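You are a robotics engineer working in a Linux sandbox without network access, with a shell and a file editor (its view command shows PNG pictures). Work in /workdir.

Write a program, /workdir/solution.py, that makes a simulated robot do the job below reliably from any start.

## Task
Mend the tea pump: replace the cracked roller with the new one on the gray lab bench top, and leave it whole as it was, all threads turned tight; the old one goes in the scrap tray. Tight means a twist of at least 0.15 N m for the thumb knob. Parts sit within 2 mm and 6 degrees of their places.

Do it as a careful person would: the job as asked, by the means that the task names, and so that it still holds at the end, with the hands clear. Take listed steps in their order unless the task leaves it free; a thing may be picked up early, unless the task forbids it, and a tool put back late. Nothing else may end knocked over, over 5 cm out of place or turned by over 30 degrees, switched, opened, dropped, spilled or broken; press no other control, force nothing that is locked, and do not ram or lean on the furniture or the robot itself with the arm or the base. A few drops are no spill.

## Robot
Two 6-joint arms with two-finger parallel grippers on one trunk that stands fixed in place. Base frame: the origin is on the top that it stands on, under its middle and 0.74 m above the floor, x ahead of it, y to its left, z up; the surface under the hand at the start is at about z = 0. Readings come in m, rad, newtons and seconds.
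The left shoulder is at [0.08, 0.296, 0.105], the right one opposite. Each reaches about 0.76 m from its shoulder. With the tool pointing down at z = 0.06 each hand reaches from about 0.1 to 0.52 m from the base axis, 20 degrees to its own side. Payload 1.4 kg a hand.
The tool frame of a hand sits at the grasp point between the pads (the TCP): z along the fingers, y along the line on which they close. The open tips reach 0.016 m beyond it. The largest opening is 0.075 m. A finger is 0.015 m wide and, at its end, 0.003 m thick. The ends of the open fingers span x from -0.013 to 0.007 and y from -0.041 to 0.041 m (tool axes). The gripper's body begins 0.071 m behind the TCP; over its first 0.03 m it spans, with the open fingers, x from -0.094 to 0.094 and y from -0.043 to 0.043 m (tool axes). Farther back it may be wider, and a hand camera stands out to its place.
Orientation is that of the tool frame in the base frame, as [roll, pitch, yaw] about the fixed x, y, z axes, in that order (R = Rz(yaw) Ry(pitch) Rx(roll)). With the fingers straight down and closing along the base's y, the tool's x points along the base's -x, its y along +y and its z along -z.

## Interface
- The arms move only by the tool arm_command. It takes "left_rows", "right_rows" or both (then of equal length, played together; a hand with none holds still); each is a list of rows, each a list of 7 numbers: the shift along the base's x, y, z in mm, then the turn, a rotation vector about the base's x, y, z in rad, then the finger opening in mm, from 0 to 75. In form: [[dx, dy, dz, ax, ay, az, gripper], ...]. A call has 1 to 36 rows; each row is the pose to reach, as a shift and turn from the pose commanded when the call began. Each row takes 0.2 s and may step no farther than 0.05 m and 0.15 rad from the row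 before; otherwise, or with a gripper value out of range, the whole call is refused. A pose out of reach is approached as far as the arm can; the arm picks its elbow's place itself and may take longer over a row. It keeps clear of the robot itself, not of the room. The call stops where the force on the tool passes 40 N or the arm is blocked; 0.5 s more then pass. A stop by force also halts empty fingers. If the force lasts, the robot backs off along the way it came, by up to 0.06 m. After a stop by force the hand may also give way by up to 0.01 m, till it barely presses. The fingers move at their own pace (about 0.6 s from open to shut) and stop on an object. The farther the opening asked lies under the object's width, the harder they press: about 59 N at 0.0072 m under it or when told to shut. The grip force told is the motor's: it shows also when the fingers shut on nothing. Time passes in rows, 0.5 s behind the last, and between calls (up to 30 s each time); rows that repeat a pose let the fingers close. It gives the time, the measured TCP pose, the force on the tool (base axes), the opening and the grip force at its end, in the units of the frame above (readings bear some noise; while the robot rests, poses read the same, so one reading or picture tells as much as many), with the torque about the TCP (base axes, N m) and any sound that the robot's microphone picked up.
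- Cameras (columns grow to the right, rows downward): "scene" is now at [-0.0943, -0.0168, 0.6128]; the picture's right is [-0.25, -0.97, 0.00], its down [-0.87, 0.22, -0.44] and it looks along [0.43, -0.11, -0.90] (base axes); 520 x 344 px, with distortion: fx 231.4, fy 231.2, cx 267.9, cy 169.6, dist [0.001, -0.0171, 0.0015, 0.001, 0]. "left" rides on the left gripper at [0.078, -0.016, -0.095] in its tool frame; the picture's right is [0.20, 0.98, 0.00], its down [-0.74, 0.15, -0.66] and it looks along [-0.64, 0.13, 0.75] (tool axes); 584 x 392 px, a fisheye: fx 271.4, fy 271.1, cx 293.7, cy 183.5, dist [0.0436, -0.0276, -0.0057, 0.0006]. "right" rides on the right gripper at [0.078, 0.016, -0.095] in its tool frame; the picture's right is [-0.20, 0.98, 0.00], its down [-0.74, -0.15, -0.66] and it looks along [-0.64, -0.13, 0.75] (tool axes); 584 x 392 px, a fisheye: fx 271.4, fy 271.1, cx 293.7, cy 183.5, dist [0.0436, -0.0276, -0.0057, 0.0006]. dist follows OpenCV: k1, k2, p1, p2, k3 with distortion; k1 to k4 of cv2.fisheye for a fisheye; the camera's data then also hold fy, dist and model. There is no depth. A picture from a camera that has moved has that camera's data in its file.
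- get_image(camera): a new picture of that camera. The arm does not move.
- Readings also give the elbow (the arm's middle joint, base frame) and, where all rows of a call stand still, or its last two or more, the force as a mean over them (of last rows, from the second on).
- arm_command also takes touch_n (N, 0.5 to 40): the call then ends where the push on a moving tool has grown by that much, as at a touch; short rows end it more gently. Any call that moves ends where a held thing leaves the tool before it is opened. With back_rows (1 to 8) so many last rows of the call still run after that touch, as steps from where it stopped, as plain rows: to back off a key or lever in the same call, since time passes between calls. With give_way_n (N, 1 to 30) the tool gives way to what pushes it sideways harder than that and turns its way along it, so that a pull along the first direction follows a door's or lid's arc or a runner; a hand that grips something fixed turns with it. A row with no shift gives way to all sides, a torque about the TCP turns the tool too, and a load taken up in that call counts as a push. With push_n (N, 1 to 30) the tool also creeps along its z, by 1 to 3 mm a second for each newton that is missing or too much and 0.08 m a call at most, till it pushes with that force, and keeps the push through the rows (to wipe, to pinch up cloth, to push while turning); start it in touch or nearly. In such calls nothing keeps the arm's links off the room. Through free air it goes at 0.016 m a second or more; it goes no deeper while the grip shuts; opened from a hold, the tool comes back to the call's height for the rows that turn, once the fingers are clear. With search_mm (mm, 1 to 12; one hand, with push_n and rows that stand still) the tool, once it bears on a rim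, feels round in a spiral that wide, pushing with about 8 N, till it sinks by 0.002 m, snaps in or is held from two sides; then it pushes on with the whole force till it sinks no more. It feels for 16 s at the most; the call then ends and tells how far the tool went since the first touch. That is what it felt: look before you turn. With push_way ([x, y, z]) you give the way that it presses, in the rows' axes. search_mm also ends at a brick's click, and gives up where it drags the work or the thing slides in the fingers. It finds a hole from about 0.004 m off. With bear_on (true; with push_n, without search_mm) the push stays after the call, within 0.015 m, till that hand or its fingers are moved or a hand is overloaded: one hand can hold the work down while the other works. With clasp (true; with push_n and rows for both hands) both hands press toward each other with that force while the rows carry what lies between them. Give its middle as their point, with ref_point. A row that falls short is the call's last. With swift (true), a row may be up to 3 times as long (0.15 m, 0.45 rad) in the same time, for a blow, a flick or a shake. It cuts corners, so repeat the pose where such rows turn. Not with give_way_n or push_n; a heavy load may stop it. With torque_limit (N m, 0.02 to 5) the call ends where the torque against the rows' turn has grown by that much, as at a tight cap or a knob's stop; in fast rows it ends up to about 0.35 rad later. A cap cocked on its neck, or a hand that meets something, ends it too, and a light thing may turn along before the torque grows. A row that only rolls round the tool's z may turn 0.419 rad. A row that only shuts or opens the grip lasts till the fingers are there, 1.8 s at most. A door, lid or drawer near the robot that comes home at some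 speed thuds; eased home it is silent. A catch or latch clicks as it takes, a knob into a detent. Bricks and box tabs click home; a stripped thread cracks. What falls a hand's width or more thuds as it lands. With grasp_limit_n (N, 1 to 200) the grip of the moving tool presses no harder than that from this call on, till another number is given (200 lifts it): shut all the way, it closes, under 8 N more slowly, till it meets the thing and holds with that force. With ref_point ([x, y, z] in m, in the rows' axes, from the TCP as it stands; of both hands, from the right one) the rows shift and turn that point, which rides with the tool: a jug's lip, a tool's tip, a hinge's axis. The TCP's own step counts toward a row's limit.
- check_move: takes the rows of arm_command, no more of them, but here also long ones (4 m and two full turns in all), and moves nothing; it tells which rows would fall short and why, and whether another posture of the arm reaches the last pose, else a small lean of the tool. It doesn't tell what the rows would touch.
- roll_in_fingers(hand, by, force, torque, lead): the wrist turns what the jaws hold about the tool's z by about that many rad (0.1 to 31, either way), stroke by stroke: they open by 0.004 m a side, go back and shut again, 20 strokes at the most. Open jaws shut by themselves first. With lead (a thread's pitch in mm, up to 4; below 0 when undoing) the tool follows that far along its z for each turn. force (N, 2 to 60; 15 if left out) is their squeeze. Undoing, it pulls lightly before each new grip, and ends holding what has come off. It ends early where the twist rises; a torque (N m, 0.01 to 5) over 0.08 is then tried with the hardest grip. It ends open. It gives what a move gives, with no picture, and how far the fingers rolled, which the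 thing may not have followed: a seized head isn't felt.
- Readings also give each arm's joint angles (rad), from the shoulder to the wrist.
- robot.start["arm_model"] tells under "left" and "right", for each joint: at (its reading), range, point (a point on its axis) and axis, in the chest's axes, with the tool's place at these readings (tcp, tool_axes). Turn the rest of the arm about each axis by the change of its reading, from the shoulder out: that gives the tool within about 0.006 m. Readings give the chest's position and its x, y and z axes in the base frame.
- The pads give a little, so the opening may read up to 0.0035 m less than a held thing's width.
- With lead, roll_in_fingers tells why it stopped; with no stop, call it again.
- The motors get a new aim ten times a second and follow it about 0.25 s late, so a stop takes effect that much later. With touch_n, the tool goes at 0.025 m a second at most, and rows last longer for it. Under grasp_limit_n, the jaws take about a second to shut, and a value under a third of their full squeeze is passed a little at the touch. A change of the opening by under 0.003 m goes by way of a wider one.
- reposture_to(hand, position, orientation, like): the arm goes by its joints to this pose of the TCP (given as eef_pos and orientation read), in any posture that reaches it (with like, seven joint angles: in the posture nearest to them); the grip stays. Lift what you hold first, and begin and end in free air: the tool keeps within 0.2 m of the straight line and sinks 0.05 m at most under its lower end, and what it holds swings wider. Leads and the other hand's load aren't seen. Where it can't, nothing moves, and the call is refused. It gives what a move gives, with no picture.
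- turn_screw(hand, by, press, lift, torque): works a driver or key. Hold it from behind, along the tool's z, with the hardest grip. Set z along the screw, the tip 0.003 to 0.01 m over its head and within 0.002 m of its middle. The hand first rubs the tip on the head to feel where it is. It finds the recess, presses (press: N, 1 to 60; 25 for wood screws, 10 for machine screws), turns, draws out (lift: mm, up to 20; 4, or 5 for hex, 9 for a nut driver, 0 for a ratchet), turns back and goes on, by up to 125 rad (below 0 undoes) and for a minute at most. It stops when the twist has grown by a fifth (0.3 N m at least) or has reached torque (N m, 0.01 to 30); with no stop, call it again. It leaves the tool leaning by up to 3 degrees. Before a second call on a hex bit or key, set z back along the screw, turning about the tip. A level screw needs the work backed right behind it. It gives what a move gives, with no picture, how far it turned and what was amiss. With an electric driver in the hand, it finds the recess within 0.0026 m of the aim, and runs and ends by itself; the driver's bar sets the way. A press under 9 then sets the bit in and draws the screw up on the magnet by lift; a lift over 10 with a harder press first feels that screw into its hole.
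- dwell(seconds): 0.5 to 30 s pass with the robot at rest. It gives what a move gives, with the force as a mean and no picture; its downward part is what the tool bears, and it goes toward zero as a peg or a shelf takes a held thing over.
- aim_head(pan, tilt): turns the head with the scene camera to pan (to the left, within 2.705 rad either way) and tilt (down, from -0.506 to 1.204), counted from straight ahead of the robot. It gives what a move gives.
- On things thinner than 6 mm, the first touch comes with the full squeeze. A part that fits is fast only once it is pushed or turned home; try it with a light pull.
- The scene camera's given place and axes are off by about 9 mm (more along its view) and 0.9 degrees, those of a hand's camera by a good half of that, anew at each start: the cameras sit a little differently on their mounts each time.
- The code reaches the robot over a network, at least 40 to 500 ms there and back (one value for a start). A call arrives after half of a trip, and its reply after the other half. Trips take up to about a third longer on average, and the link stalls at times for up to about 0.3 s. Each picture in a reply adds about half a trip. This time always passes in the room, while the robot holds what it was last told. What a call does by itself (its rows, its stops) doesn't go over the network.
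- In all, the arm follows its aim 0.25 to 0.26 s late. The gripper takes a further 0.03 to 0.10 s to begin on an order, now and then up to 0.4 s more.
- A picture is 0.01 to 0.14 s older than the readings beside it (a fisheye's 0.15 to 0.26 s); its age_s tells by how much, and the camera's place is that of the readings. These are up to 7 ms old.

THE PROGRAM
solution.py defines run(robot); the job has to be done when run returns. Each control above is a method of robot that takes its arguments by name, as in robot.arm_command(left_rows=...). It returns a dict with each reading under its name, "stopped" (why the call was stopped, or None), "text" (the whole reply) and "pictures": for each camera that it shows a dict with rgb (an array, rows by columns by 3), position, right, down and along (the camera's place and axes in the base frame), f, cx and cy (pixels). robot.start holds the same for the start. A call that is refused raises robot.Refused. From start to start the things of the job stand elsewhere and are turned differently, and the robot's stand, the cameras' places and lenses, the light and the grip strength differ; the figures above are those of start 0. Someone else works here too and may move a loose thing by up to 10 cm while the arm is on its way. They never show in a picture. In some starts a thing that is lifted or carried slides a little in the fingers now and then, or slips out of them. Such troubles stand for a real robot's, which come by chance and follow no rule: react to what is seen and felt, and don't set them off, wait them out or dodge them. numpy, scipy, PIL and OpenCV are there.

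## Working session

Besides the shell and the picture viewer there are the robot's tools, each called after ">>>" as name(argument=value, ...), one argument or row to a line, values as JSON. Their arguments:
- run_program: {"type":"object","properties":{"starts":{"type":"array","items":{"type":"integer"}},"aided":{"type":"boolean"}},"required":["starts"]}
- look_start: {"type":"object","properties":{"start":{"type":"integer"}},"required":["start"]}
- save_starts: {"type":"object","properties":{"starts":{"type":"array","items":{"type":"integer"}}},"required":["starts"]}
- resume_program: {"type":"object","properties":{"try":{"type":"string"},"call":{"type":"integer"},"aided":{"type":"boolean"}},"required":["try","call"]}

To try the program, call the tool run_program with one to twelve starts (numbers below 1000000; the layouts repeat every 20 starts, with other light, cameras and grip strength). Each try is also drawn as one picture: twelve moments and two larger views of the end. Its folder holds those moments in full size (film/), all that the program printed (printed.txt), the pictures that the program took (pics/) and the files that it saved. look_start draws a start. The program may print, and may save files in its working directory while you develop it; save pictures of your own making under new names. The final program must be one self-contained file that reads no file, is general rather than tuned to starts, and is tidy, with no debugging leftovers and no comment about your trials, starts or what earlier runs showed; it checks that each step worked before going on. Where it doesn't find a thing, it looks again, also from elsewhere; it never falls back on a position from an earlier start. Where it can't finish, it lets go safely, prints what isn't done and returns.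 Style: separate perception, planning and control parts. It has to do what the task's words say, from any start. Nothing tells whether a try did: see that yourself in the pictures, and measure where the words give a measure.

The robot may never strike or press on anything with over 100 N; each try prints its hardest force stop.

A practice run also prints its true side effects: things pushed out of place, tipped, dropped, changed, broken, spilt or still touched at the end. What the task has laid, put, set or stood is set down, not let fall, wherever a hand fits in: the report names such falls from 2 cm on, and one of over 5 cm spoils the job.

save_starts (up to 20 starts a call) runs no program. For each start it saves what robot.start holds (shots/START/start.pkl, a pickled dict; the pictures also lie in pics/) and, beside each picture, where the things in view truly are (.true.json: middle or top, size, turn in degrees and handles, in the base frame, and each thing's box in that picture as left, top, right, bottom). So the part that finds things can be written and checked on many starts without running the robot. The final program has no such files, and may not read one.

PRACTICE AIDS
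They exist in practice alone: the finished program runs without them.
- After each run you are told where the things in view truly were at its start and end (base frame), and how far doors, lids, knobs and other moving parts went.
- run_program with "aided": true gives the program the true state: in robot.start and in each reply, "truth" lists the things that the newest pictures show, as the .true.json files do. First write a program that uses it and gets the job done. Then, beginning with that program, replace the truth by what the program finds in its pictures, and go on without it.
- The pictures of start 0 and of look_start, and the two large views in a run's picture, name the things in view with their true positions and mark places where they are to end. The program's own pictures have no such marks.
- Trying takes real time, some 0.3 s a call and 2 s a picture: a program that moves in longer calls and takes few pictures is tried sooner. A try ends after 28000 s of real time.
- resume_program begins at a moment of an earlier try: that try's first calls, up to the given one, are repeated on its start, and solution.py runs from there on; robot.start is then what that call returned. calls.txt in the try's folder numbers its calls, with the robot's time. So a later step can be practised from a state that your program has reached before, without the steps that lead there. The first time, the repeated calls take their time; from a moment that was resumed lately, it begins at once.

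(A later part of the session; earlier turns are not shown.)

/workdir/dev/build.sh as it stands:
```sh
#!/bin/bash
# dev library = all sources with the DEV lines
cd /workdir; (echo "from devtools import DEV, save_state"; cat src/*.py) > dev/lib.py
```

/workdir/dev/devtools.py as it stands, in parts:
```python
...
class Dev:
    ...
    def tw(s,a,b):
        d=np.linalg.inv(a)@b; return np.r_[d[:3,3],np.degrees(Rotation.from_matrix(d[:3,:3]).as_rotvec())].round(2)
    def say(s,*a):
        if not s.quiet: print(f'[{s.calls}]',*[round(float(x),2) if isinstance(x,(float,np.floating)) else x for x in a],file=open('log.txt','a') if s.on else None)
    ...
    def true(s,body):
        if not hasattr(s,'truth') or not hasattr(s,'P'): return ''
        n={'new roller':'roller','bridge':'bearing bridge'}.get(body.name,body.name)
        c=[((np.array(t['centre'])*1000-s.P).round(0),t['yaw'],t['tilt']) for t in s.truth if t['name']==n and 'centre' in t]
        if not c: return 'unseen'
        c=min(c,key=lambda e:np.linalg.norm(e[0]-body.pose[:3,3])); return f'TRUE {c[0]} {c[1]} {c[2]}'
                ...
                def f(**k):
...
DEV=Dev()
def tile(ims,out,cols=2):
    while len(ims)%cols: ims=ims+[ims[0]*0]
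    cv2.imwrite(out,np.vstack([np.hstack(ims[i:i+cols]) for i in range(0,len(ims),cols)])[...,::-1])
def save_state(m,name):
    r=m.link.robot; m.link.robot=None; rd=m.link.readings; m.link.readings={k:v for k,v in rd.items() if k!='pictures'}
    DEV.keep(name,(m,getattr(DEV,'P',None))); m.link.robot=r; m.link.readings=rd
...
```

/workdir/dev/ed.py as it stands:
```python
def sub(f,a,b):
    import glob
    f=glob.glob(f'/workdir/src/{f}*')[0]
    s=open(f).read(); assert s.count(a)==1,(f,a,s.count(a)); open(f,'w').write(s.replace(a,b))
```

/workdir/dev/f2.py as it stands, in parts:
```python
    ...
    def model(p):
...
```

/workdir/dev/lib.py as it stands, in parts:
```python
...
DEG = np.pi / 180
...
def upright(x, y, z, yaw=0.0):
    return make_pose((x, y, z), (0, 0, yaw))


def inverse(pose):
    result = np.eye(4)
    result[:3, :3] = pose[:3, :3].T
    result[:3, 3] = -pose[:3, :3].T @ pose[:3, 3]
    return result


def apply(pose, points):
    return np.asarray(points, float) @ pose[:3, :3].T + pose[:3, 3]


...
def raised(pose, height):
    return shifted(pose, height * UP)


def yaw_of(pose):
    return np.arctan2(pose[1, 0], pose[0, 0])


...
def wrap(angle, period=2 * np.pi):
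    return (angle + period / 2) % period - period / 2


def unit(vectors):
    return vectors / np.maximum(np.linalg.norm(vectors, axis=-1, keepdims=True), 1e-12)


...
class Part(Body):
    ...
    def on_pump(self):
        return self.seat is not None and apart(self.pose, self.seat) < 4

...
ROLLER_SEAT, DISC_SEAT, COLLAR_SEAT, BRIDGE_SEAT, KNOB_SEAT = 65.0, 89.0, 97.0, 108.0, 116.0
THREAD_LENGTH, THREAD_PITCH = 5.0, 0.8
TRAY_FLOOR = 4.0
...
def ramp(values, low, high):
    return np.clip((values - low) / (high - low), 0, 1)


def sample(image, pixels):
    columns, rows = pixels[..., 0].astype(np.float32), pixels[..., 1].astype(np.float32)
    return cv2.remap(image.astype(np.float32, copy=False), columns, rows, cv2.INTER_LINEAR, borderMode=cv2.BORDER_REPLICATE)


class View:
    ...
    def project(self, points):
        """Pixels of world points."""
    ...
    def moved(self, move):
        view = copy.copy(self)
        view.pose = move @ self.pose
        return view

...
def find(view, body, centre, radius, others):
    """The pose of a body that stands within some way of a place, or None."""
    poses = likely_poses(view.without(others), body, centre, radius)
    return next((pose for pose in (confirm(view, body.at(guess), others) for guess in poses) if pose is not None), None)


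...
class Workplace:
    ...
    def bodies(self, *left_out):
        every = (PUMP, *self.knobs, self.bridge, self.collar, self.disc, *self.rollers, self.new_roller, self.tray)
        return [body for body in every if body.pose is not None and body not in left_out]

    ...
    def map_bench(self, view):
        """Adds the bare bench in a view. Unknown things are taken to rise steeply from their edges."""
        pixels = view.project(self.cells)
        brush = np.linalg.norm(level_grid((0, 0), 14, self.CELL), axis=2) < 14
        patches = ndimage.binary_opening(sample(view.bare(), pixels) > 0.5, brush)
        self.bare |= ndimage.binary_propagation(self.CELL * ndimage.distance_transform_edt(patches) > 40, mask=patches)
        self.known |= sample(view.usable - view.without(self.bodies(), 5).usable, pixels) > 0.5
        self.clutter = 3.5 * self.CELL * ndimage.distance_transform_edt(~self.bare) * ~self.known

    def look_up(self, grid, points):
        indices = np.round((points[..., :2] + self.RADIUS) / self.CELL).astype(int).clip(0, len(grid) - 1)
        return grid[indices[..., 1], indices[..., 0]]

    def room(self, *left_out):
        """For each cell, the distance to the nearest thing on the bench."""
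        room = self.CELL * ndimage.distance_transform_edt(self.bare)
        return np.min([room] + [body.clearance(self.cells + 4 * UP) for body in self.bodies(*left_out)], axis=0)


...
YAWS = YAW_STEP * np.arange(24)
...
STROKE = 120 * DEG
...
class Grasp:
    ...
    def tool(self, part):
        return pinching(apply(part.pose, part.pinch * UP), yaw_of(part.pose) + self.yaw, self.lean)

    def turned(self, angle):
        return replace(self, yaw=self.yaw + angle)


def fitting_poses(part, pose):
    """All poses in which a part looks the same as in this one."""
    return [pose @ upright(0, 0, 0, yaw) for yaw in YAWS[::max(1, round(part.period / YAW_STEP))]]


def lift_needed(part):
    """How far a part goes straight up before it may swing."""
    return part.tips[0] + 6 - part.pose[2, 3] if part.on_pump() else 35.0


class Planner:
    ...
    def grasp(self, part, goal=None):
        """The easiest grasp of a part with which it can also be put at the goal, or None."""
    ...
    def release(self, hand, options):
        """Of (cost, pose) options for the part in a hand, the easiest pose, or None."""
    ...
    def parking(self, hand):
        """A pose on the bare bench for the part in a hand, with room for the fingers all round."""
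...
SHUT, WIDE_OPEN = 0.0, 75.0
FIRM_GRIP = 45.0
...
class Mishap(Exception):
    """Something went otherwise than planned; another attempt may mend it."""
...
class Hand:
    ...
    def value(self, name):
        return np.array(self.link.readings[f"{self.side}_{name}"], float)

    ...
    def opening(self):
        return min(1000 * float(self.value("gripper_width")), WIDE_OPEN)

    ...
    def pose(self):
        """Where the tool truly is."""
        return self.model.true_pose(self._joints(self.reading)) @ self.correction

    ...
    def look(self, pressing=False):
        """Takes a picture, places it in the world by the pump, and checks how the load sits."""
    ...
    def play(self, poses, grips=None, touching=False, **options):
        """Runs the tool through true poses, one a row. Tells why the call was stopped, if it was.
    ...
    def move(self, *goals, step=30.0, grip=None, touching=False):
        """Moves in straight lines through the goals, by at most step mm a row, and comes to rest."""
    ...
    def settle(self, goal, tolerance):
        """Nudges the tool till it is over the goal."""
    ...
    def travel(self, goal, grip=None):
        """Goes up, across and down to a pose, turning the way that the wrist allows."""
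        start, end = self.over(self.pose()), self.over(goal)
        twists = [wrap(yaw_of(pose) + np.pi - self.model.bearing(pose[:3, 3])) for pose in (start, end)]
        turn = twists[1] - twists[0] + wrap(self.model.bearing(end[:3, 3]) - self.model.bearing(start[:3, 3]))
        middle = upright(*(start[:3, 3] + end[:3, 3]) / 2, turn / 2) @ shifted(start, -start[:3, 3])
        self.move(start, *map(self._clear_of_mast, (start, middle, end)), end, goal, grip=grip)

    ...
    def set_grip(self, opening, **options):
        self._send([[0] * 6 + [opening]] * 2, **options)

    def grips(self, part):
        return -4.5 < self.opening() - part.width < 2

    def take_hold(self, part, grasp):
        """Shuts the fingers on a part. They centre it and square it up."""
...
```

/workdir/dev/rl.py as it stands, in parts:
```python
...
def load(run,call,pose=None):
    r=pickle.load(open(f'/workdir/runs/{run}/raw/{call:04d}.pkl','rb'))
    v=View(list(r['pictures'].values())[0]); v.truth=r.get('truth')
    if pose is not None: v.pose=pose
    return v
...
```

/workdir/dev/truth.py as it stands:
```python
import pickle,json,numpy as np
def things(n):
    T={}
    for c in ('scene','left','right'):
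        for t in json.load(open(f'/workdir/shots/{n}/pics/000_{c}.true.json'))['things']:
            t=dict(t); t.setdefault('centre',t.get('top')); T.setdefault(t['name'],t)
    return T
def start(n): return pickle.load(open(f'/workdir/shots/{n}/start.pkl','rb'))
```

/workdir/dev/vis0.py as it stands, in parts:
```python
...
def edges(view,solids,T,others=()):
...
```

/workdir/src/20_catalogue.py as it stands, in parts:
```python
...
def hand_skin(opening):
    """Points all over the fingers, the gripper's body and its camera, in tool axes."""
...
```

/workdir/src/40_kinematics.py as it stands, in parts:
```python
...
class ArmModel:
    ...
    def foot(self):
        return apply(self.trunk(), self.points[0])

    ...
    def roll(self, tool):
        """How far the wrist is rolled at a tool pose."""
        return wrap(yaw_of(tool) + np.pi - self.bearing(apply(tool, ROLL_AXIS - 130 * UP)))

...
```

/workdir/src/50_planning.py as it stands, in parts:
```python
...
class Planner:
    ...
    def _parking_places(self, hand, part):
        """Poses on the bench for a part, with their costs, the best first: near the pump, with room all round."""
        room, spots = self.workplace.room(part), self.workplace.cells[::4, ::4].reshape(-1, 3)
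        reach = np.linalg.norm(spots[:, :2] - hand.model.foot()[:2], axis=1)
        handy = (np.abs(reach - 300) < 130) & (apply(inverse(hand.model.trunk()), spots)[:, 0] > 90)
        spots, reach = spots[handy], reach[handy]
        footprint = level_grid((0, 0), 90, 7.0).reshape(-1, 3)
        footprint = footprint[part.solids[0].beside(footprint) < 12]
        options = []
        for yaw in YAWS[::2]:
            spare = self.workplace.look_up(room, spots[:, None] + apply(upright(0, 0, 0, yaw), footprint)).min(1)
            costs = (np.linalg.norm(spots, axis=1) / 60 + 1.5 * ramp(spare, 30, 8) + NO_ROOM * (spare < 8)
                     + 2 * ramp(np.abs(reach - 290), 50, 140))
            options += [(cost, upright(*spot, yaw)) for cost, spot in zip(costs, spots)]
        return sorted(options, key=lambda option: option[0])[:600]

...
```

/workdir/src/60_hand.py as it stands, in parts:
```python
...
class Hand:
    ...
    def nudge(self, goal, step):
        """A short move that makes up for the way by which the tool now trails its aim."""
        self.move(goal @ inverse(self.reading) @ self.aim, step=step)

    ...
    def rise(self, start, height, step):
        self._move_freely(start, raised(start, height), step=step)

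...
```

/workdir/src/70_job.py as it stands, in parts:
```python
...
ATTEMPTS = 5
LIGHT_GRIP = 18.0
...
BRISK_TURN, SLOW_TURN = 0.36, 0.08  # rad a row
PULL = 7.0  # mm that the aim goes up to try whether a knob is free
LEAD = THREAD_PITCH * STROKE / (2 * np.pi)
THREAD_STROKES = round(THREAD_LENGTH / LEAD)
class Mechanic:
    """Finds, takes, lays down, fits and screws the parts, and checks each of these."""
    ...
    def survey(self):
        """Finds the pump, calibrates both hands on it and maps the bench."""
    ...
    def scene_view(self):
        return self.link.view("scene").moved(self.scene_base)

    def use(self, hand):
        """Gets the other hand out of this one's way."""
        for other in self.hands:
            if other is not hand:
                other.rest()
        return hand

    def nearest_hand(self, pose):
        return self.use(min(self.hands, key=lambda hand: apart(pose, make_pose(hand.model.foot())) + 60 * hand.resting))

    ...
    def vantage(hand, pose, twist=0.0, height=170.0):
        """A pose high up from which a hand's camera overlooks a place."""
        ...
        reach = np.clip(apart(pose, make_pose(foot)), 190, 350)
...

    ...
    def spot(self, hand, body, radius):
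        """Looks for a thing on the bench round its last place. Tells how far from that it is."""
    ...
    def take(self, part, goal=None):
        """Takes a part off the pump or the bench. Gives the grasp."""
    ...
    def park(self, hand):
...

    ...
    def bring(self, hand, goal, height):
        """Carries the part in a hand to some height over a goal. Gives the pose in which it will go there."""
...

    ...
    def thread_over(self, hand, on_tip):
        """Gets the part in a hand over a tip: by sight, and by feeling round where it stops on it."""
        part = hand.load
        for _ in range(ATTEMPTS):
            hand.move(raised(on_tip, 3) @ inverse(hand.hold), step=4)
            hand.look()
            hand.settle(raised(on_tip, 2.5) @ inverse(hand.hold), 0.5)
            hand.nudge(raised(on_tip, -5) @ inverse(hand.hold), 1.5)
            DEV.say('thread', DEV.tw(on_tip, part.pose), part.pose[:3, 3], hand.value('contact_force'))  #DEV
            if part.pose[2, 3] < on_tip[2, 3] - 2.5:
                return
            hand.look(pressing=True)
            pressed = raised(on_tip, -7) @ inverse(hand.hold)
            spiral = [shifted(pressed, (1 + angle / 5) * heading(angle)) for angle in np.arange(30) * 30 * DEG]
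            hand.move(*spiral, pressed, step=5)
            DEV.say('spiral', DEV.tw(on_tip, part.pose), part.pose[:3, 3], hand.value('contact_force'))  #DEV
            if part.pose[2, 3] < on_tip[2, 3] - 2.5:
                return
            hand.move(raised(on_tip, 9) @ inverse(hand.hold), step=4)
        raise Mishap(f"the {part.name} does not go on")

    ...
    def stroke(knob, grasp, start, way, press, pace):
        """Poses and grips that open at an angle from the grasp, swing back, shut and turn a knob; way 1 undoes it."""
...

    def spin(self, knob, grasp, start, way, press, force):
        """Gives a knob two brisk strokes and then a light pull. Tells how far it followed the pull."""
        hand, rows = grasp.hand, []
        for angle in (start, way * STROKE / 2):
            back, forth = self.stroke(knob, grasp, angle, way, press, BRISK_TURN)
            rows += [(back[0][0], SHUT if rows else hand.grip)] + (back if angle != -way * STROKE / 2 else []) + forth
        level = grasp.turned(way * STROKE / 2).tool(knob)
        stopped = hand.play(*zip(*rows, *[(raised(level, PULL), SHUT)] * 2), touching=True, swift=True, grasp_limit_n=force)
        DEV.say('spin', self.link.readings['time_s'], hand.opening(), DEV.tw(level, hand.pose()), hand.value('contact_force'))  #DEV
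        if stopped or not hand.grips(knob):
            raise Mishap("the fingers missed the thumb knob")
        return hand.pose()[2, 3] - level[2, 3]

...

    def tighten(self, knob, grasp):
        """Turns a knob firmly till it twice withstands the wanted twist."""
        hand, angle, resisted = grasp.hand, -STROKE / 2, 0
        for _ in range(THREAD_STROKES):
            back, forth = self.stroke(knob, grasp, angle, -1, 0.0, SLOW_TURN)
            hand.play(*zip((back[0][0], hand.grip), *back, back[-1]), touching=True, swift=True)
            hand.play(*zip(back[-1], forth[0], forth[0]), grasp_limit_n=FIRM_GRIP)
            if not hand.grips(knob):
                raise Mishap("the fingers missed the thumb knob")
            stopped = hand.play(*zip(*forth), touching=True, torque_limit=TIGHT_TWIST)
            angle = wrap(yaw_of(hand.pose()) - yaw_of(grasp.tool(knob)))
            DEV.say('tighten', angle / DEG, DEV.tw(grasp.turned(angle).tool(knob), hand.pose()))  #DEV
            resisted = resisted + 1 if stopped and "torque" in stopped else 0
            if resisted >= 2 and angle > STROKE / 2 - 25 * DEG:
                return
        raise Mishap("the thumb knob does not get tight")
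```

```bash
cd /workdir/dev && cat > e3.py <<'E'
from ed import sub
s=open('/workdir/src/70_job.py').read()
a=s.index('    def spin('); b=s.index('    def tighten')
s=s[:a]+'''    def spin(self, knob, grasp, start, way, count, press=0.0):
        """Gives a knob brisk strokes. Screwing it on, the grip slips before the thread is strained."""
        hand, rows = grasp.hand, []
        for angle in [start] + [way * STROKE / 2] * (count - 1):
            back, forth = self.stroke(knob, grasp, angle, way, press, BRISK_TURN)
            rows += [(back[0][0], SHUT if rows else hand.grip)] + (back if angle != -way * STROKE / 2 else []) + forth
        stopped = hand.play(*zip(*rows, rows[-1]), swift=True, grasp_limit_n=FIRM_GRIP if way > 0 else LIGHT_GRIP)
        DEV.say('spin', self.link.readings['time_s'], hand.opening(), DEV.tw(rows[-1][0], hand.pose()), hand.value('contact_force'))  #DEV
        if stopped or not hand.grips(knob):
            raise Mishap("the fingers missed the thumb knob")

    @staticmethod
    def follows_pull(hand, knob):
        """Whether a gripped knob comes up with a light pull, whose first half takes up the joints' friction."""
        poses = [hand.pose()]
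        for pull in (PULL / 2, PULL):
            hand.move(raised(poses[0], pull), step=4)
            poses.append(hand.pose())
        start, half, end = (pose[2, 3] for pose in poses)
        DEV.say('pull', half - start, end - half, hand.value('contact_force'))  #DEV
        free = end - half > PULL / 5
        if free:
            knob.pose = raised(knob.pose, end - start)
        return free

    def unscrew(self, knob, grasp):
        """Turns a knob till it follows a light pull. Gives the grasp in which it is then held."""
        for count in range(2 * THREAD_STROKES):
            left = (KNOB_SEAT + THREAD_LENGTH - knob.pose[2, 3]) / LEAD
            self.spin(knob, grasp, STROKE / 2 if count else 0.0, 1, 2 if left > 2 else 1)
            if left < 3 and self.follows_pull(grasp.hand, knob):
                return grasp.turned(STROKE / 2)
        raise Mishap("the thumb knob does not come off")

    def screw_down(self, knob, grasp):
        """Starts a knob on its thread, runs it down and tightens it."""
        hand = grasp.hand
        hand.load, knob.pose = None, raised(knob.seat, THREAD_LENGTH)
        for start in (STROKE / 2, -STROKE / 2):
            self.spin(knob, grasp, start, -1, 2, press=4.0)
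        if self.follows_pull(hand, knob):
            hand.take_hold(knob, grasp.turned(-STROKE / 2))
            raise Mishap("the thumb knob does not catch on its thread")
        while knob.pose[2, 3] > KNOB_SEAT + LEAD:
            self.spin(knob, grasp, -STROKE / 2, -1, 2)
        self.tighten(knob, grasp)
        hand.load = knob

'''+s[b:]
open('/workdir/src/70_job.py','w').write(s)
sub('70','PULL = 7.0','PULL = 13.0')
sub('70','''back[-1]), touching=True, swift=True)
            hand.play(*zip(back[-1], forth[0], forth[0]), grasp_limit_n=FIRM_GRIP)
''','''back[-1]), swift=True)
            hand.settle(back[-1][0], 1.5)
            hand.set_grip(SHUT, grasp_limit_n=FIRM_GRIP)
''')
sub('70','hand.play(*zip(*forth), touching=True, torque_limit','hand.play(*zip(*forth), torque_limit')
sub('70','hand.nudge(raised(on_tip, -5) @','hand.nudge(raised(on_tip, -7) @')
sub('70','pressed = raised(on_tip, -7)','pressed = raised(on_tip, -8)')
E
python e3.py; grep -n touching ../src/*.py; bash build.sh; cat > fake2.py <<'E'
"""Offline dry run of the planner on saved survey states."""
from lib import *
from truth import *
import time,sys,glob
for n in map(int,sys.argv[1:]):
    m,P=pickle.load(open(sorted(glob.glob(f'../runs/*_start{n}/st/*survey.pkl'))[-1],'rb')); w=m.workplace; DEV.quiet=True
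    t=time.time(); out=[]
    def go(p,goal):
        g=m.planner.grasp(p,goal)
        if g is None: out.append(p.name+' NONE'); return
        h=g.hand
        for o in m.hands: o.resting=o is not h
        h.load=p; h.hold=inverse(g.tool(p))@p.pose
        q=m.planner.parking(h) if goal is None else m.planner.release(h,[(0,x) for x in fitting_poses(p,goal)])
        out.append(f"{p.name.split()[-1][:3]}:{h.side[0]}{round(wrap(g.yaw+yaw_of(p.pose))/DEG)}"+(f"/{round(g.lean/DEG)}" if g.lean else '')+(' NOREL' if q is None else f"({q[0,3]:.0f},{q[1,3]:.0f})" if goal is None else ''))
        if q is not None: p.pose=q
        h.load=None
    for p in [*w.knobs,w.bridge,w.collar,w.disc]: go(p,None)
    go(w.rollers[0],upright(*w.tray.pose[:2,3],4)); w.new_roller.seat=w.rollers[0].seat
    for p in [w.new_roller,w.disc,w.collar,w.bridge,*w.knobs]: go(p,p.seat)
    print(n,P[:2],round(time.time()-t),' '.join(out),flush=True)
E
(python fake2.py 4 5 6 7 8 9 > /tmp/a.txt &  python fake2.py 10 11 12 13 14 15 > /tmp/b.txt; wait); cat /tmp/a.txt /tmp/b.txt
```

```text
4 [235.  75.] 16 kno:l-45(-112,-32) kno:l-60/8(-112,-96) bri:l-90/8(64,208) col:l15(-112,32) dis:l-120(144,256) rol:l0 rol:l-15 dis:l0 col:l-90 bri:l-30/8 kno:l-90 kno:l-75/8
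5 [285.  25.] 14 kno:l-75(-112,16) kno:r45/8(-128,-48) bri:l-90/8(96,192) col:l30(-112,80) dis:r165(-112,-128) rol:r150 rol:l-30 dis:r75 col:l-90 bri:l-30/8 kno:l-90 kno:r75/8
6 [285.  25.] 22 kno:l-45/8(-128,0) kno:r45/16(-128,-64) bri:l-90/8(-96,128) col:l60(-96,-32) dis:l60(16,256) rol:r15/8 rol:l-30 dis:l0 col:l-105 bri:l-120/8 kno:l-75/8 kno:r75/16
7 [ 235. -125.] 19 kno:r45/8(-128,64) kno:r30/8(-64,144) bri:r90(-128,160) col:r15(16,144) dis:r60(-128,0) rol:r15/24 rol:r-180 dis:r120 col:r135 bri:r120 kno:r75/8 kno:r75/8
8 [285. -25.] 26 kno:l-45/16(-128,0) kno:r45/8(-128,-64) bri:r90/8(-160,48) col:r-60(96,-144) dis:l-60/8(16,160) rol:r135 rol:l-135/8 dis:l-30/8 col:r60 bri:r60/8 kno:l-75/16 kno:r60/8
9 [285. -25.] 24 kno:l-45/8(-128,0) kno:r0(-128,-64) bri:r90/8(-160,48) col:r-45(96,-160) dis:l-75/8(-64,160) rol:r0 rol:l-30 dis:l-45/8 col:r-75 bri:r60/8 kno:l-75/8 kno:r75
10 [285.  75.] 25 kno:l-30/16(-112,-16) kno:l-45/24(32,144) bri:l-90/8(0,208) col:l-45/8(-112,48) dis:l-60/8(-160,-64) rol:l0/8 rol:l-30/8 dis:l-75/8 col:l-75/8 bri:l0/8 kno:l-60/16 kno:l0/24
11 [235. -75.] 20 kno:r60/8(-128,16) kno:r45(-128,80) bri:r90(-80,176) col:r60(-128,-48) dis:l-120/16(32,240) rol:r135 rol:r90/8 dis:l-105/16 col:r75 bri:r-180 kno:r75/8 kno:r75
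12 [185. -75.] 18 kno:r60(144,-128) kno:r60(96,-144) bri:r90(-16,160) col:r60(160,-80) dis:r60(208,-160) rol:r135 rol:l0 dis:r15 col:r-30 bri:r-180 kno:r15 kno:r15
13 [285.  75.] 16 kno:l-60(16,144) kno:l-45/8(-112,-96) bri:l-90(32,208) col:l-105(-112,32) dis:l-105(-176,16) rol:l0 rol:l-75 dis:l-75 col:l-90 bri:l0 kno:l-15 kno:l-90/8
14 [285. -25.] 22 kno:l-45/16(-128,16) kno:r0(-128,-48) bri:r90/8(-176,-16) col:r-30(-112,80) dis:r-60(-112,-128) rol:r0 rol:l-30/16 dis:r30 col:r135 bri:r90/8 kno:r75/16 kno:r75
15 [285.  75.] 18 kno:l-45(-128,0) kno:l-45/8(32,144) bri:l-90(-176,-16) col:l-15(-96,32) dis:l-75(16,224) rol:l0 rol:l-75 dis:l-45 col:l-105 bri:l-90 kno:l-75 kno:l-15/8
```

```bash
cd /workdir/dev && python - <<'E'
from ed import sub
sub('35','''        self.clutter = 3.5 * self.CELL * ndimage.distance_transform_edt(~self.bare) * ~self.known''',
'''        self.clutter = np.minimum(3 * self.CELL * ndimage.distance_transform_edt(~self.bare), 250) * ~self.known''')
s=open('fake2.py').read()
s=s.replace("    def go(p,goal):","""    L=[t for t in json.load(open(f'/workdir/shots/{n}/pics/000_scene.true.json'))['things'] if t['name']=='leaflet']; worst=[]
    def leaf(h,tool,p):
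        pts=apply(tool,np.vstack([hand_skin(p.gape), apply(upright(*ROLL_AXIS, h.model.roll(tool)), WRIST_SKIN)]))+P
        d=[]
        for t in L:
            q=apply(inverse(upright(*(np.array(t['centre'][:2])*1000),0,t['yaw']*DEG)),pts); s=np.array(t['size'])*1000
            if s[0]<s[1]: q=q[:,[1,0,2]]
            d.append(np.max([np.abs(q[:,0])-210,(np.abs(q[:,1])-96.5*(1-q[:,2]/265))*0.94,q[:,2]-265],axis=0).min())
        worst.append(min(d))
    def go(p,goal):""")
s=s.replace("        if q is not None: p.pose=q","        leaf(h,g.tool(p),p)\n        if q is not None: p.pose=q; leaf(h,q@inverse(h.hold),p)")
s=s.replace("' '.join(out),flush","' '.join(out),np.sort(worst)[:3].round(),flush")
open('fake2.py','w').write(s)
E
bash build.sh; (python fake2.py 4 5 6 7 8 9 > /tmp/a.txt &  python fake2.py 10 11 12 13 14 15 > /tmp/b.txt; wait); cat /tmp/a.txt /tmp/b.txt
```

```text
4 [235.  75.] 15 kno:l-45(-112,-32) kno:l-60/8(-112,-96) bri:l-90/8(64,208) col:l15(-112,32) dis:l-120(144,256) rol:l0 rol:l-15 dis:l0 col:l-90 bri:l-30/8 kno:l-90 kno:l-75/8 [160. 231. 231.]
5 [285.  25.] 15 kno:l-75(-112,16) kno:r45/8(-128,-48) bri:l-90/8(96,192) col:l30(-112,80) dis:r165(-112,-128) rol:r150 rol:l-30 dis:r75 col:l-90 bri:l-30/8 kno:l-90 kno:r75/8 [152. 238. 241.]
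6 [285.  25.] 20 kno:l-45/8(-128,0) kno:r45/16(-128,-64) bri:l-90/8(-96,128) col:l60(-96,-32) dis:l60(16,256) rol:r15/8 rol:l-30 dis:l0 col:l-105 bri:l-120/8 kno:l-75/8 kno:r75/16 [38. 38. 59.]
7 [ 235. -125.] 21 kno:r45/8(-128,64) kno:r30/8(-64,144) bri:r90(-128,160) col:r15(16,144) dis:r60(-128,0) rol:r15/24 rol:r-180 dis:r120 col:r135 bri:r120 kno:r75/8 kno:r75/8 [ 95.  95. 105.]
8 [285. -25.] 26 kno:l-45/16(-128,0) kno:r45/8(-128,-64) bri:r90/8(-160,48) col:r-60(96,-144) dis:l-60/8(16,160) rol:r135 rol:l-135/8 dis:l-30/8 col:r60 bri:r60/8 kno:l-75/16 kno:r60/8 [ 2. 23. 41.]
9 [285. -25.] 16 kno:l-45/8(-128,0) kno:r0(-128,-64) bri:r90/8(-160,48) col:r-45(96,-160) dis:l-75/8(-64,160) rol:r0 rol:l-30 dis:l-45/8 col:r-75 bri:r60/8 kno:l-75/8 kno:r75 [17. 17. 39.]
10 [285.  75.] 29 kno:l-30/16(-112,-16) kno:l-45/24(32,144) bri:l-90/8(0,208) col:l-45/8(-112,48) dis:l-60/8(-160,-64) rol:l0/8 rol:l-30/8 dis:l-75/8 col:l-75/8 bri:l0/8 kno:l-60/16 kno:l0/24 [ 95.  95. 106.]
11 [235. -75.] 19 kno:r60/8(-128,16) kno:r45(-128,80) bri:r90(-80,176) col:r60(-128,-48) dis:l-120/16(32,240) rol:r135 rol:r90/8 dis:l-105/16 col:r75 bri:r-180 kno:r75/8 kno:r75 [24. 31. 43.]
12 [185. -75.] 17 kno:r60(144,-128) kno:r60(96,-144) bri:r90(-16,160) col:r60(160,-80) dis:r60(208,-160) rol:r135 rol:l0 dis:r15 col:r-30 bri:r-180 kno:r15 kno:r15 [-15. -15. -11.]
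13 [285.  75.] 15 kno:l-60(16,144) kno:l-45/8(-112,-96) bri:l-90(32,208) col:l-105(-112,32) dis:l-105(-176,16) rol:l0 rol:l-75 dis:l-75 col:l-90 bri:l0 kno:l-15 kno:l-90/8 [47. 47. 63.]
14 [285. -25.] 18 kno:l-45/16(-128,16) kno:r0(-128,-48) bri:r90/8(-176,-16) col:r-30(-112,80) dis:r-60(-112,-128) rol:r0 rol:l-30/16 dis:r30 col:r135 bri:r90/8 kno:r75/16 kno:r75 [ 99. 137. 137.]Traceback (most recent call last):
  File "/workdir/dev/fake2.py", line 28, in <module>
    for p in [*w.knobs,w.bridge,w.collar,w.disc]: go(p,None)
                                                  ~~^^^^^^^^
  File "/workdir/dev/fake2.py", line 25, in go
    leaf(h,g.tool(p),p)
    ~~~~^^^^^^^^^^^^^^^
  File "/workdir/dev/fake2.py", line 16, in leaf
    worst.append(min(d))
                 ~~~^^^
ValueError: min() iterable argument is empty
```

```bash
cd /workdir/dev && for n in 6 8 10; do grep -h "] plan" ../runs/012_start$n/log.txt | sed 's/.*plan //; s/thumb knob/k/' | tr '\n' ';' | tr -d "'"; echo; done; cat > t2.py <<'E'
from rl import *
from truth import *
import glob
ims=[]
for n in (12,8):
    m,P=pickle.load(open(glob.glob(f'../runs/012_start{n}/st/*survey.pkl')[0],'rb')); w=m.workplace
    im=np.dstack([w.clutter,w.bare*160,w.known*200]).astype(np.uint8)
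    im=cv2.resize(im,None,fx=2,fy=2,interpolation=0)
    for t in json.load(open(f'/workdir/shots/{n}/pics/000_scene.true.json'))['things']:
        if t['name']=='leaflet':
            s=np.array(t['size'])*500; C=apply(upright(*(np.array(t['centre'][:2])*1000-P[:2]),0,t['yaw']*DEG),[(s[0],s[1],0),(s[0],-s[1],0),(-s[0],-s[1],0),(-s[0],s[1],0)])
            cv2.polylines(im,[((C[:,:2]+560)/2).astype(np.int32)],True,(255,255,255))
    c=int(sorted(glob.glob(f'../runs/012_start{n}/st/*survey.pkl'))[0].split('/')[-1][:4])
    v=load(f'012_start{n}',c).moved(m.scene_base)
    top=cv2.resize(sample(v.rgb,v.project(w.cells)).astype(np.uint8),None,fx=2,fy=2)
    ims+=[np.ascontiguousarray(x.transpose(1,0,2)[::-1,::-1]) for x in (im,top)]
tile(ims,'../v/a.png',2)
E
python t2.py
```

```text
k (left, 315, 8) 1.38;k (right, 45, 16) 2.22;bridge (left, 270, 8) 1.21;shaft collar (left, 60, 0) 0.75;rotor disc (left, 60, 0) 0.58;cracked roller (right, 15, 8) 1.51;new roller (left, 330, 0) 0.77;rotor disc (left, 60, 0) 0.58;shaft collar (left, 60, 0) 0.93;bridge (left, 270, 8) 1.15;k (left, 15, 8) 1.08;k (right, 105, 16) 2.22;
k (left, 315, 16) 2.21;k (right, 45, 8) 1.38;bridge (right, 90, 8) 0.91;shaft collar (right, 300, 0) 0.7;rotor disc (right, 300, 0) 0.59;cracked roller (right, 135, 0) 0.46;new roller (left, 300, 8) 1.57;
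k (left, 330, 16) 2.23;k (right, 60, 8) 2.19;bridge (right, 90, 16) 1.72;shaft collar (left, 315, 8) 1.24;rotor disc (left, 300, 8) 0.86;cracked roller (left, 345, 8) 1.06;new roller (left, 330, 8) 1.12;rotor disc (left, 300, 8) 0.86;shaft collar (left, 315, 8) 0.94;bridge (left, 90, 8) 1.93;k (left, 60, 16) 1.93;k (right, 135, 16) 2.22;
```

View /workdir/v/a.png

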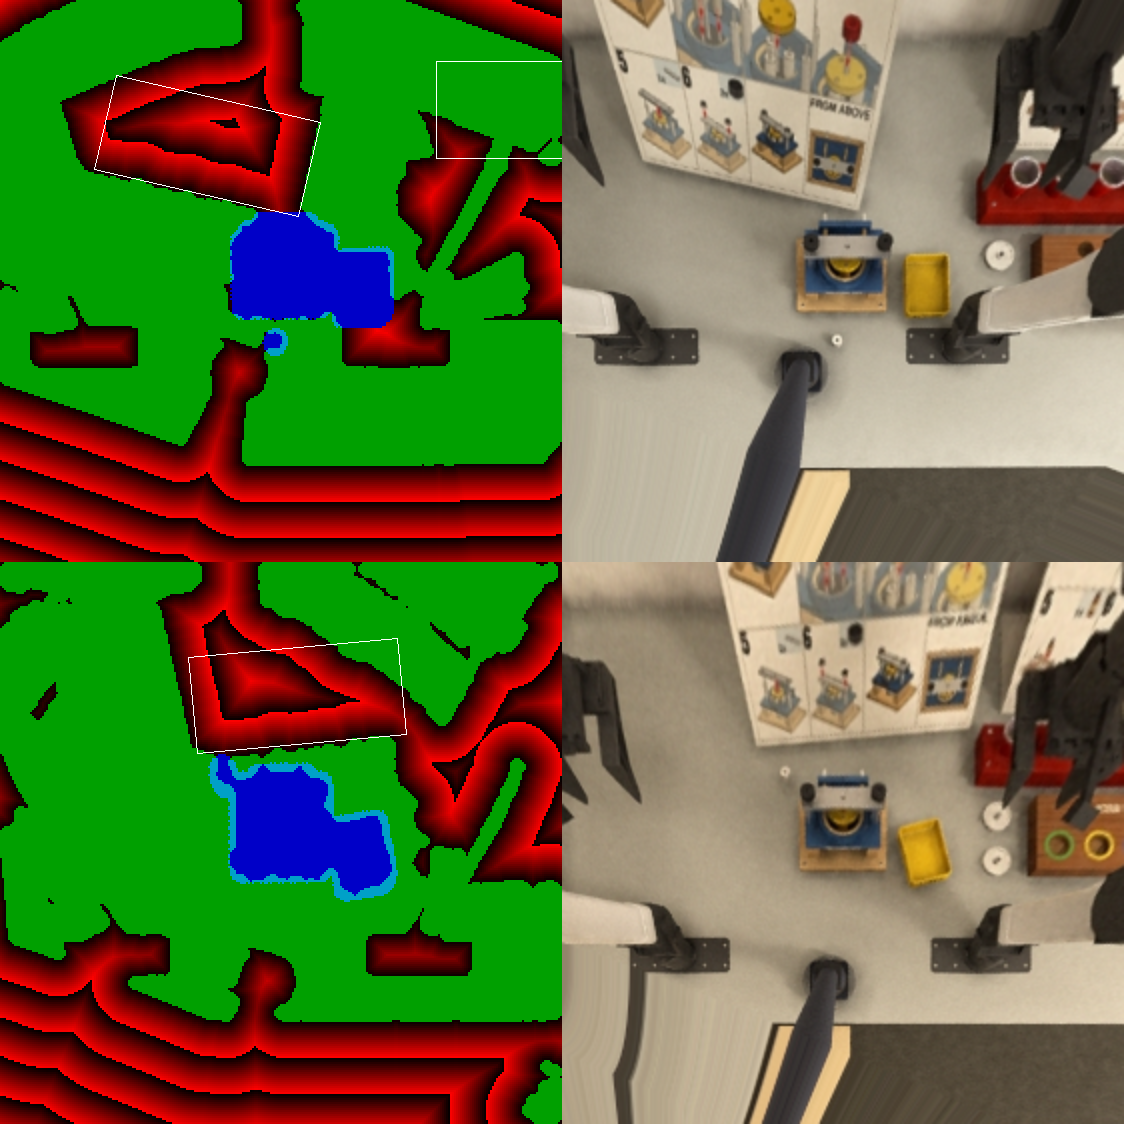

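```bash
cd /workdir/dev && python - <<'E'
from ed import sub
sub('35','''Unknown things are taken to rise steeply from their edges."""''','''Unknown things are taken to be tall if they are large."""''')
sub('35','''        self.clutter = np.minimum(3 * self.CELL * ndimage.distance_transform_edt(~self.bare), 250) * ~self.known
''','''        self.guess_heights()

    def guess_heights(self):
        depth = self.distance_to(self.bare | self.known)
        large = self.distance_to(depth > 45) < 65
        self.clutter = np.minimum(np.where(large, 175 + 1.2 * depth, 3 * depth), 250) * ~self.known

    def distance_to(self, cells):
        return self.CELL * ndimage.distance_transform_edt(~cells)
''')
sub('35','self.CELL * ndimage.distance_transform_edt(patches) > 40','self.distance_to(~patches) > 40')
sub('35','''        room = self.CELL * ndimage.distance_transform_edt(self.bare)
''','''        room = self.distance_to(~self.bare)
''')
sub('50','''        options = []
        for yaw in YAWS[::2]:''','''        wrists = spots + 100 * unit((spots - hand.model.foot()) * (1, 1, 0))
        trouble = (np.linalg.norm(spots, axis=1) / 60 + 2 * ramp(np.abs(reach - 290), 50, 140)
                   + 2 * ramp(self.workplace.look_up(self.workplace.clutter, wrists), 100, 200))
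        options = []
        for yaw in YAWS[::2]:''')
sub('50','''            costs = (np.linalg.norm(spots, axis=1) / 60 + 1.5 * ramp(spare, 30, 8) + NO_ROOM * (spare < 8)
                     + 2 * ramp(np.abs(reach - 290), 50, 140))
''','''            costs = trouble + 1.5 * ramp(spare, 30, 8) + NO_ROOM * (spare < 8)
''')
s=open('fake2.py').read()
s=s.replace("DEV.quiet=True","DEV.quiet=True; w.guess_heights()").replace("worst.append(min(d))","worst.append(min(d+[999]))")
open('fake2.py','w').write(s)
E
bash build.sh; (python fake2.py 6 7 8 9 > /tmp/a.txt &  python fake2.py 11 12 13 15 > /tmp/b.txt; wait); cat /tmp/a.txt /tmp/b.txt
```

```text
6 [285.  25.] 19 kno:l-45/8(-128,0) kno:r45/16(-128,-64) bri:l-90/8(-96,128) col:l60(-96,-32) dis:l60(16,256) rol:r15/8 rol:l-135 dis:l60 col:l-105 bri:l-120/8 kno:l-75/8 kno:r75/16 [59. 59. 87.]
7 [ 235. -125.] 16 kno:r45/8(-96,128) kno:r30/8(-128,32) bri:r90(16,144) col:r15(-112,80) dis:r60(-112,192) rol:r0/16 rol:r-180 dis:r90 col:r45 bri:r0 kno:r75/8 kno:r60 [81. 81. 92.]
8 [285. -25.] 17 kno:l-45/16(-128,0) kno:r45/8(-128,-64) bri:r90/8(-176,112) col:r-60(-96,-32) dis:r-60(-192,-80) rol:r135 rol:l-120/8 dis:r0 col:r105 bri:r-30/8 kno:l-75/16 kno:r60/8 [ 22. 158. 161.]
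9 [285. -25.] 15 kno:l-45/8(-128,0) kno:r0(-128,-64) bri:r90/8(-144,64) col:r-45(-192,-48) dis:l-75/8(-48,176) rol:r0 rol:r150 dis:l-60 col:r45 bri:r60/8 kno:l-75/8 kno:r75 [55. 93. 94.]
11 [235. -75.] 23 kno:r60/8(-128,16) kno:r45(-112,96) bri:r90(-64,176) col:r60(-128,-48) dis:l-120/16(-16,256) rol:r135 rol:r165 dis:l-135/16 col:r75 bri:r-180 kno:r45/8 kno:r75 [-11.  56.  64.]
12 [185. -75.] 16 kno:r60(128,-144) kno:r60(192,-128) bri:r90(-16,160) col:r60(96,-176) dis:r60(256,-176) rol:r135 rol:l0 dis:r-30 col:r30 bri:r-180 kno:r0 kno:r-30 [23. 23. 29.]
13 [285.  75.] 13 kno:l-60(-112,-96) kno:l-45/8(0,144) bri:l-90(0,208) col:l-105(-112,32) dis:l-105(-176,16) rol:l0 rol:l-75 dis:l-15 col:l-90 bri:l0 kno:l-105 kno:l45/8 [ 77.  77. 109.]
15 [285.  75.] 14 kno:l-45(-128,0) kno:l-45/8(-160,-112) bri:l-90(-48,160) col:l-15(-96,32) dis:l-75(-160,64) rol:l0 rol:l-75 dis:l-15 col:l-105 bri:l0 kno:l-75 kno:l-105/8 [999 999 999]
```

```bash
cd /workdir/dev && cat >> ../src/70_job.py <<'E'

    # Recovering

    def persist(self, skill, part):
        """Does a skill with a part; after a mishap, takes stock and tries again."""
        for attempt in range(ATTEMPTS):
            try:
                if attempt:
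                    self.recover(part)
                return skill(part)
            except Mishap as mishap:
                print(f"Setback: {mishap}.")
                DEV.say('MISHAP', mishap); save_state(self, 'mishap')  #DEV
        raise Mishap(f"all attempts with the {part.name} failed")

    def recover(self, part):
        """Frees the hands after a mishap and finds out where the part is."""
        hand = min(self.hands, key=lambda hand: hand.resting)
        if hand.load:
            hand.rise(hand.pose(), max(lift_needed(part), 10), 5)
            hand.look()
            self.park(hand)
        else:
            hand.set_grip(part.gape)
            hand.rise(hand.pose(), 25, 8)
            self.locate(part)

    def locate(self, part):
        hand = self.nearest_hand(part.pose)
        for twist in (0.0, 0.9, -0.9):
            hand.travel(self.vantage(hand, part.pose, twist), WIDE_OPEN)
            self.scene_view()  #DEV
            pose = find(hand.look(), part, (*part.pose[:2, 3], 0), 250, self.workplace.bodies(part))
            if pose is not None:
                part.pose = pose
                return
        raise Mishap(f"the {part.name} is lost")
E
cat > driver_full.py <<'E'
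import sys; sys.path.insert(0,'/workdir/dev')
from lib import *
from devtools import save_state, load_state
import time
def run(robot):
    robot=DEV.wrap(robot); m=Mechanic(robot); w=m.workplace
    def step(name,f,*a):
        t=time.process_time(); DEV.say('=====',name,m.link.readings['time_s']); r=m.persist(f,*a) if a else f(); save_state(m,name); DEV.say('cpu',time.process_time()-t); return r
    try:
        step('survey',m.survey)
        for i,p in enumerate([*w.knobs,w.bridge,w.collar,w.disc]): step(f'remove{i}',m.remove,p)
        c=step('cracked',m.cracked_roller); w.new_roller.seat=c.seat
        step('scrap',m.scrap,c)
        for i,p in enumerate([w.new_roller,w.disc,w.collar,w.bridge,*w.knobs]): step(f'fit{i}',m.fit,p)
        m.use(None)
    except Mishap as e:
        print('MISHAP',e); save_state(m,'end')
E
python - <<'E'
from ed import sub
sub('70','''        self.park(self.take(part).hand)
''','''        if part.on_pump():
            self.park(self.take(part).hand)
''')
sub('70','''        for _ in range(ATTEMPTS):
            pose = self.bring(hand, upright(*tray.pose[:2, 3], TRAY_FLOOR), 50)
            if self.spot(hand, tray, 130) < 10:
''','''        for _ in range(ATTEMPTS):
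            pose = self.bring(hand, upright(*tray.pose[:2, 3], TRAY_FLOOR), 50)
            if self.spot(hand, tray, 130) < 20:
''')
E
bash build.sh; cp driver_full.py ../solution.py
```

```text
(no output)
```

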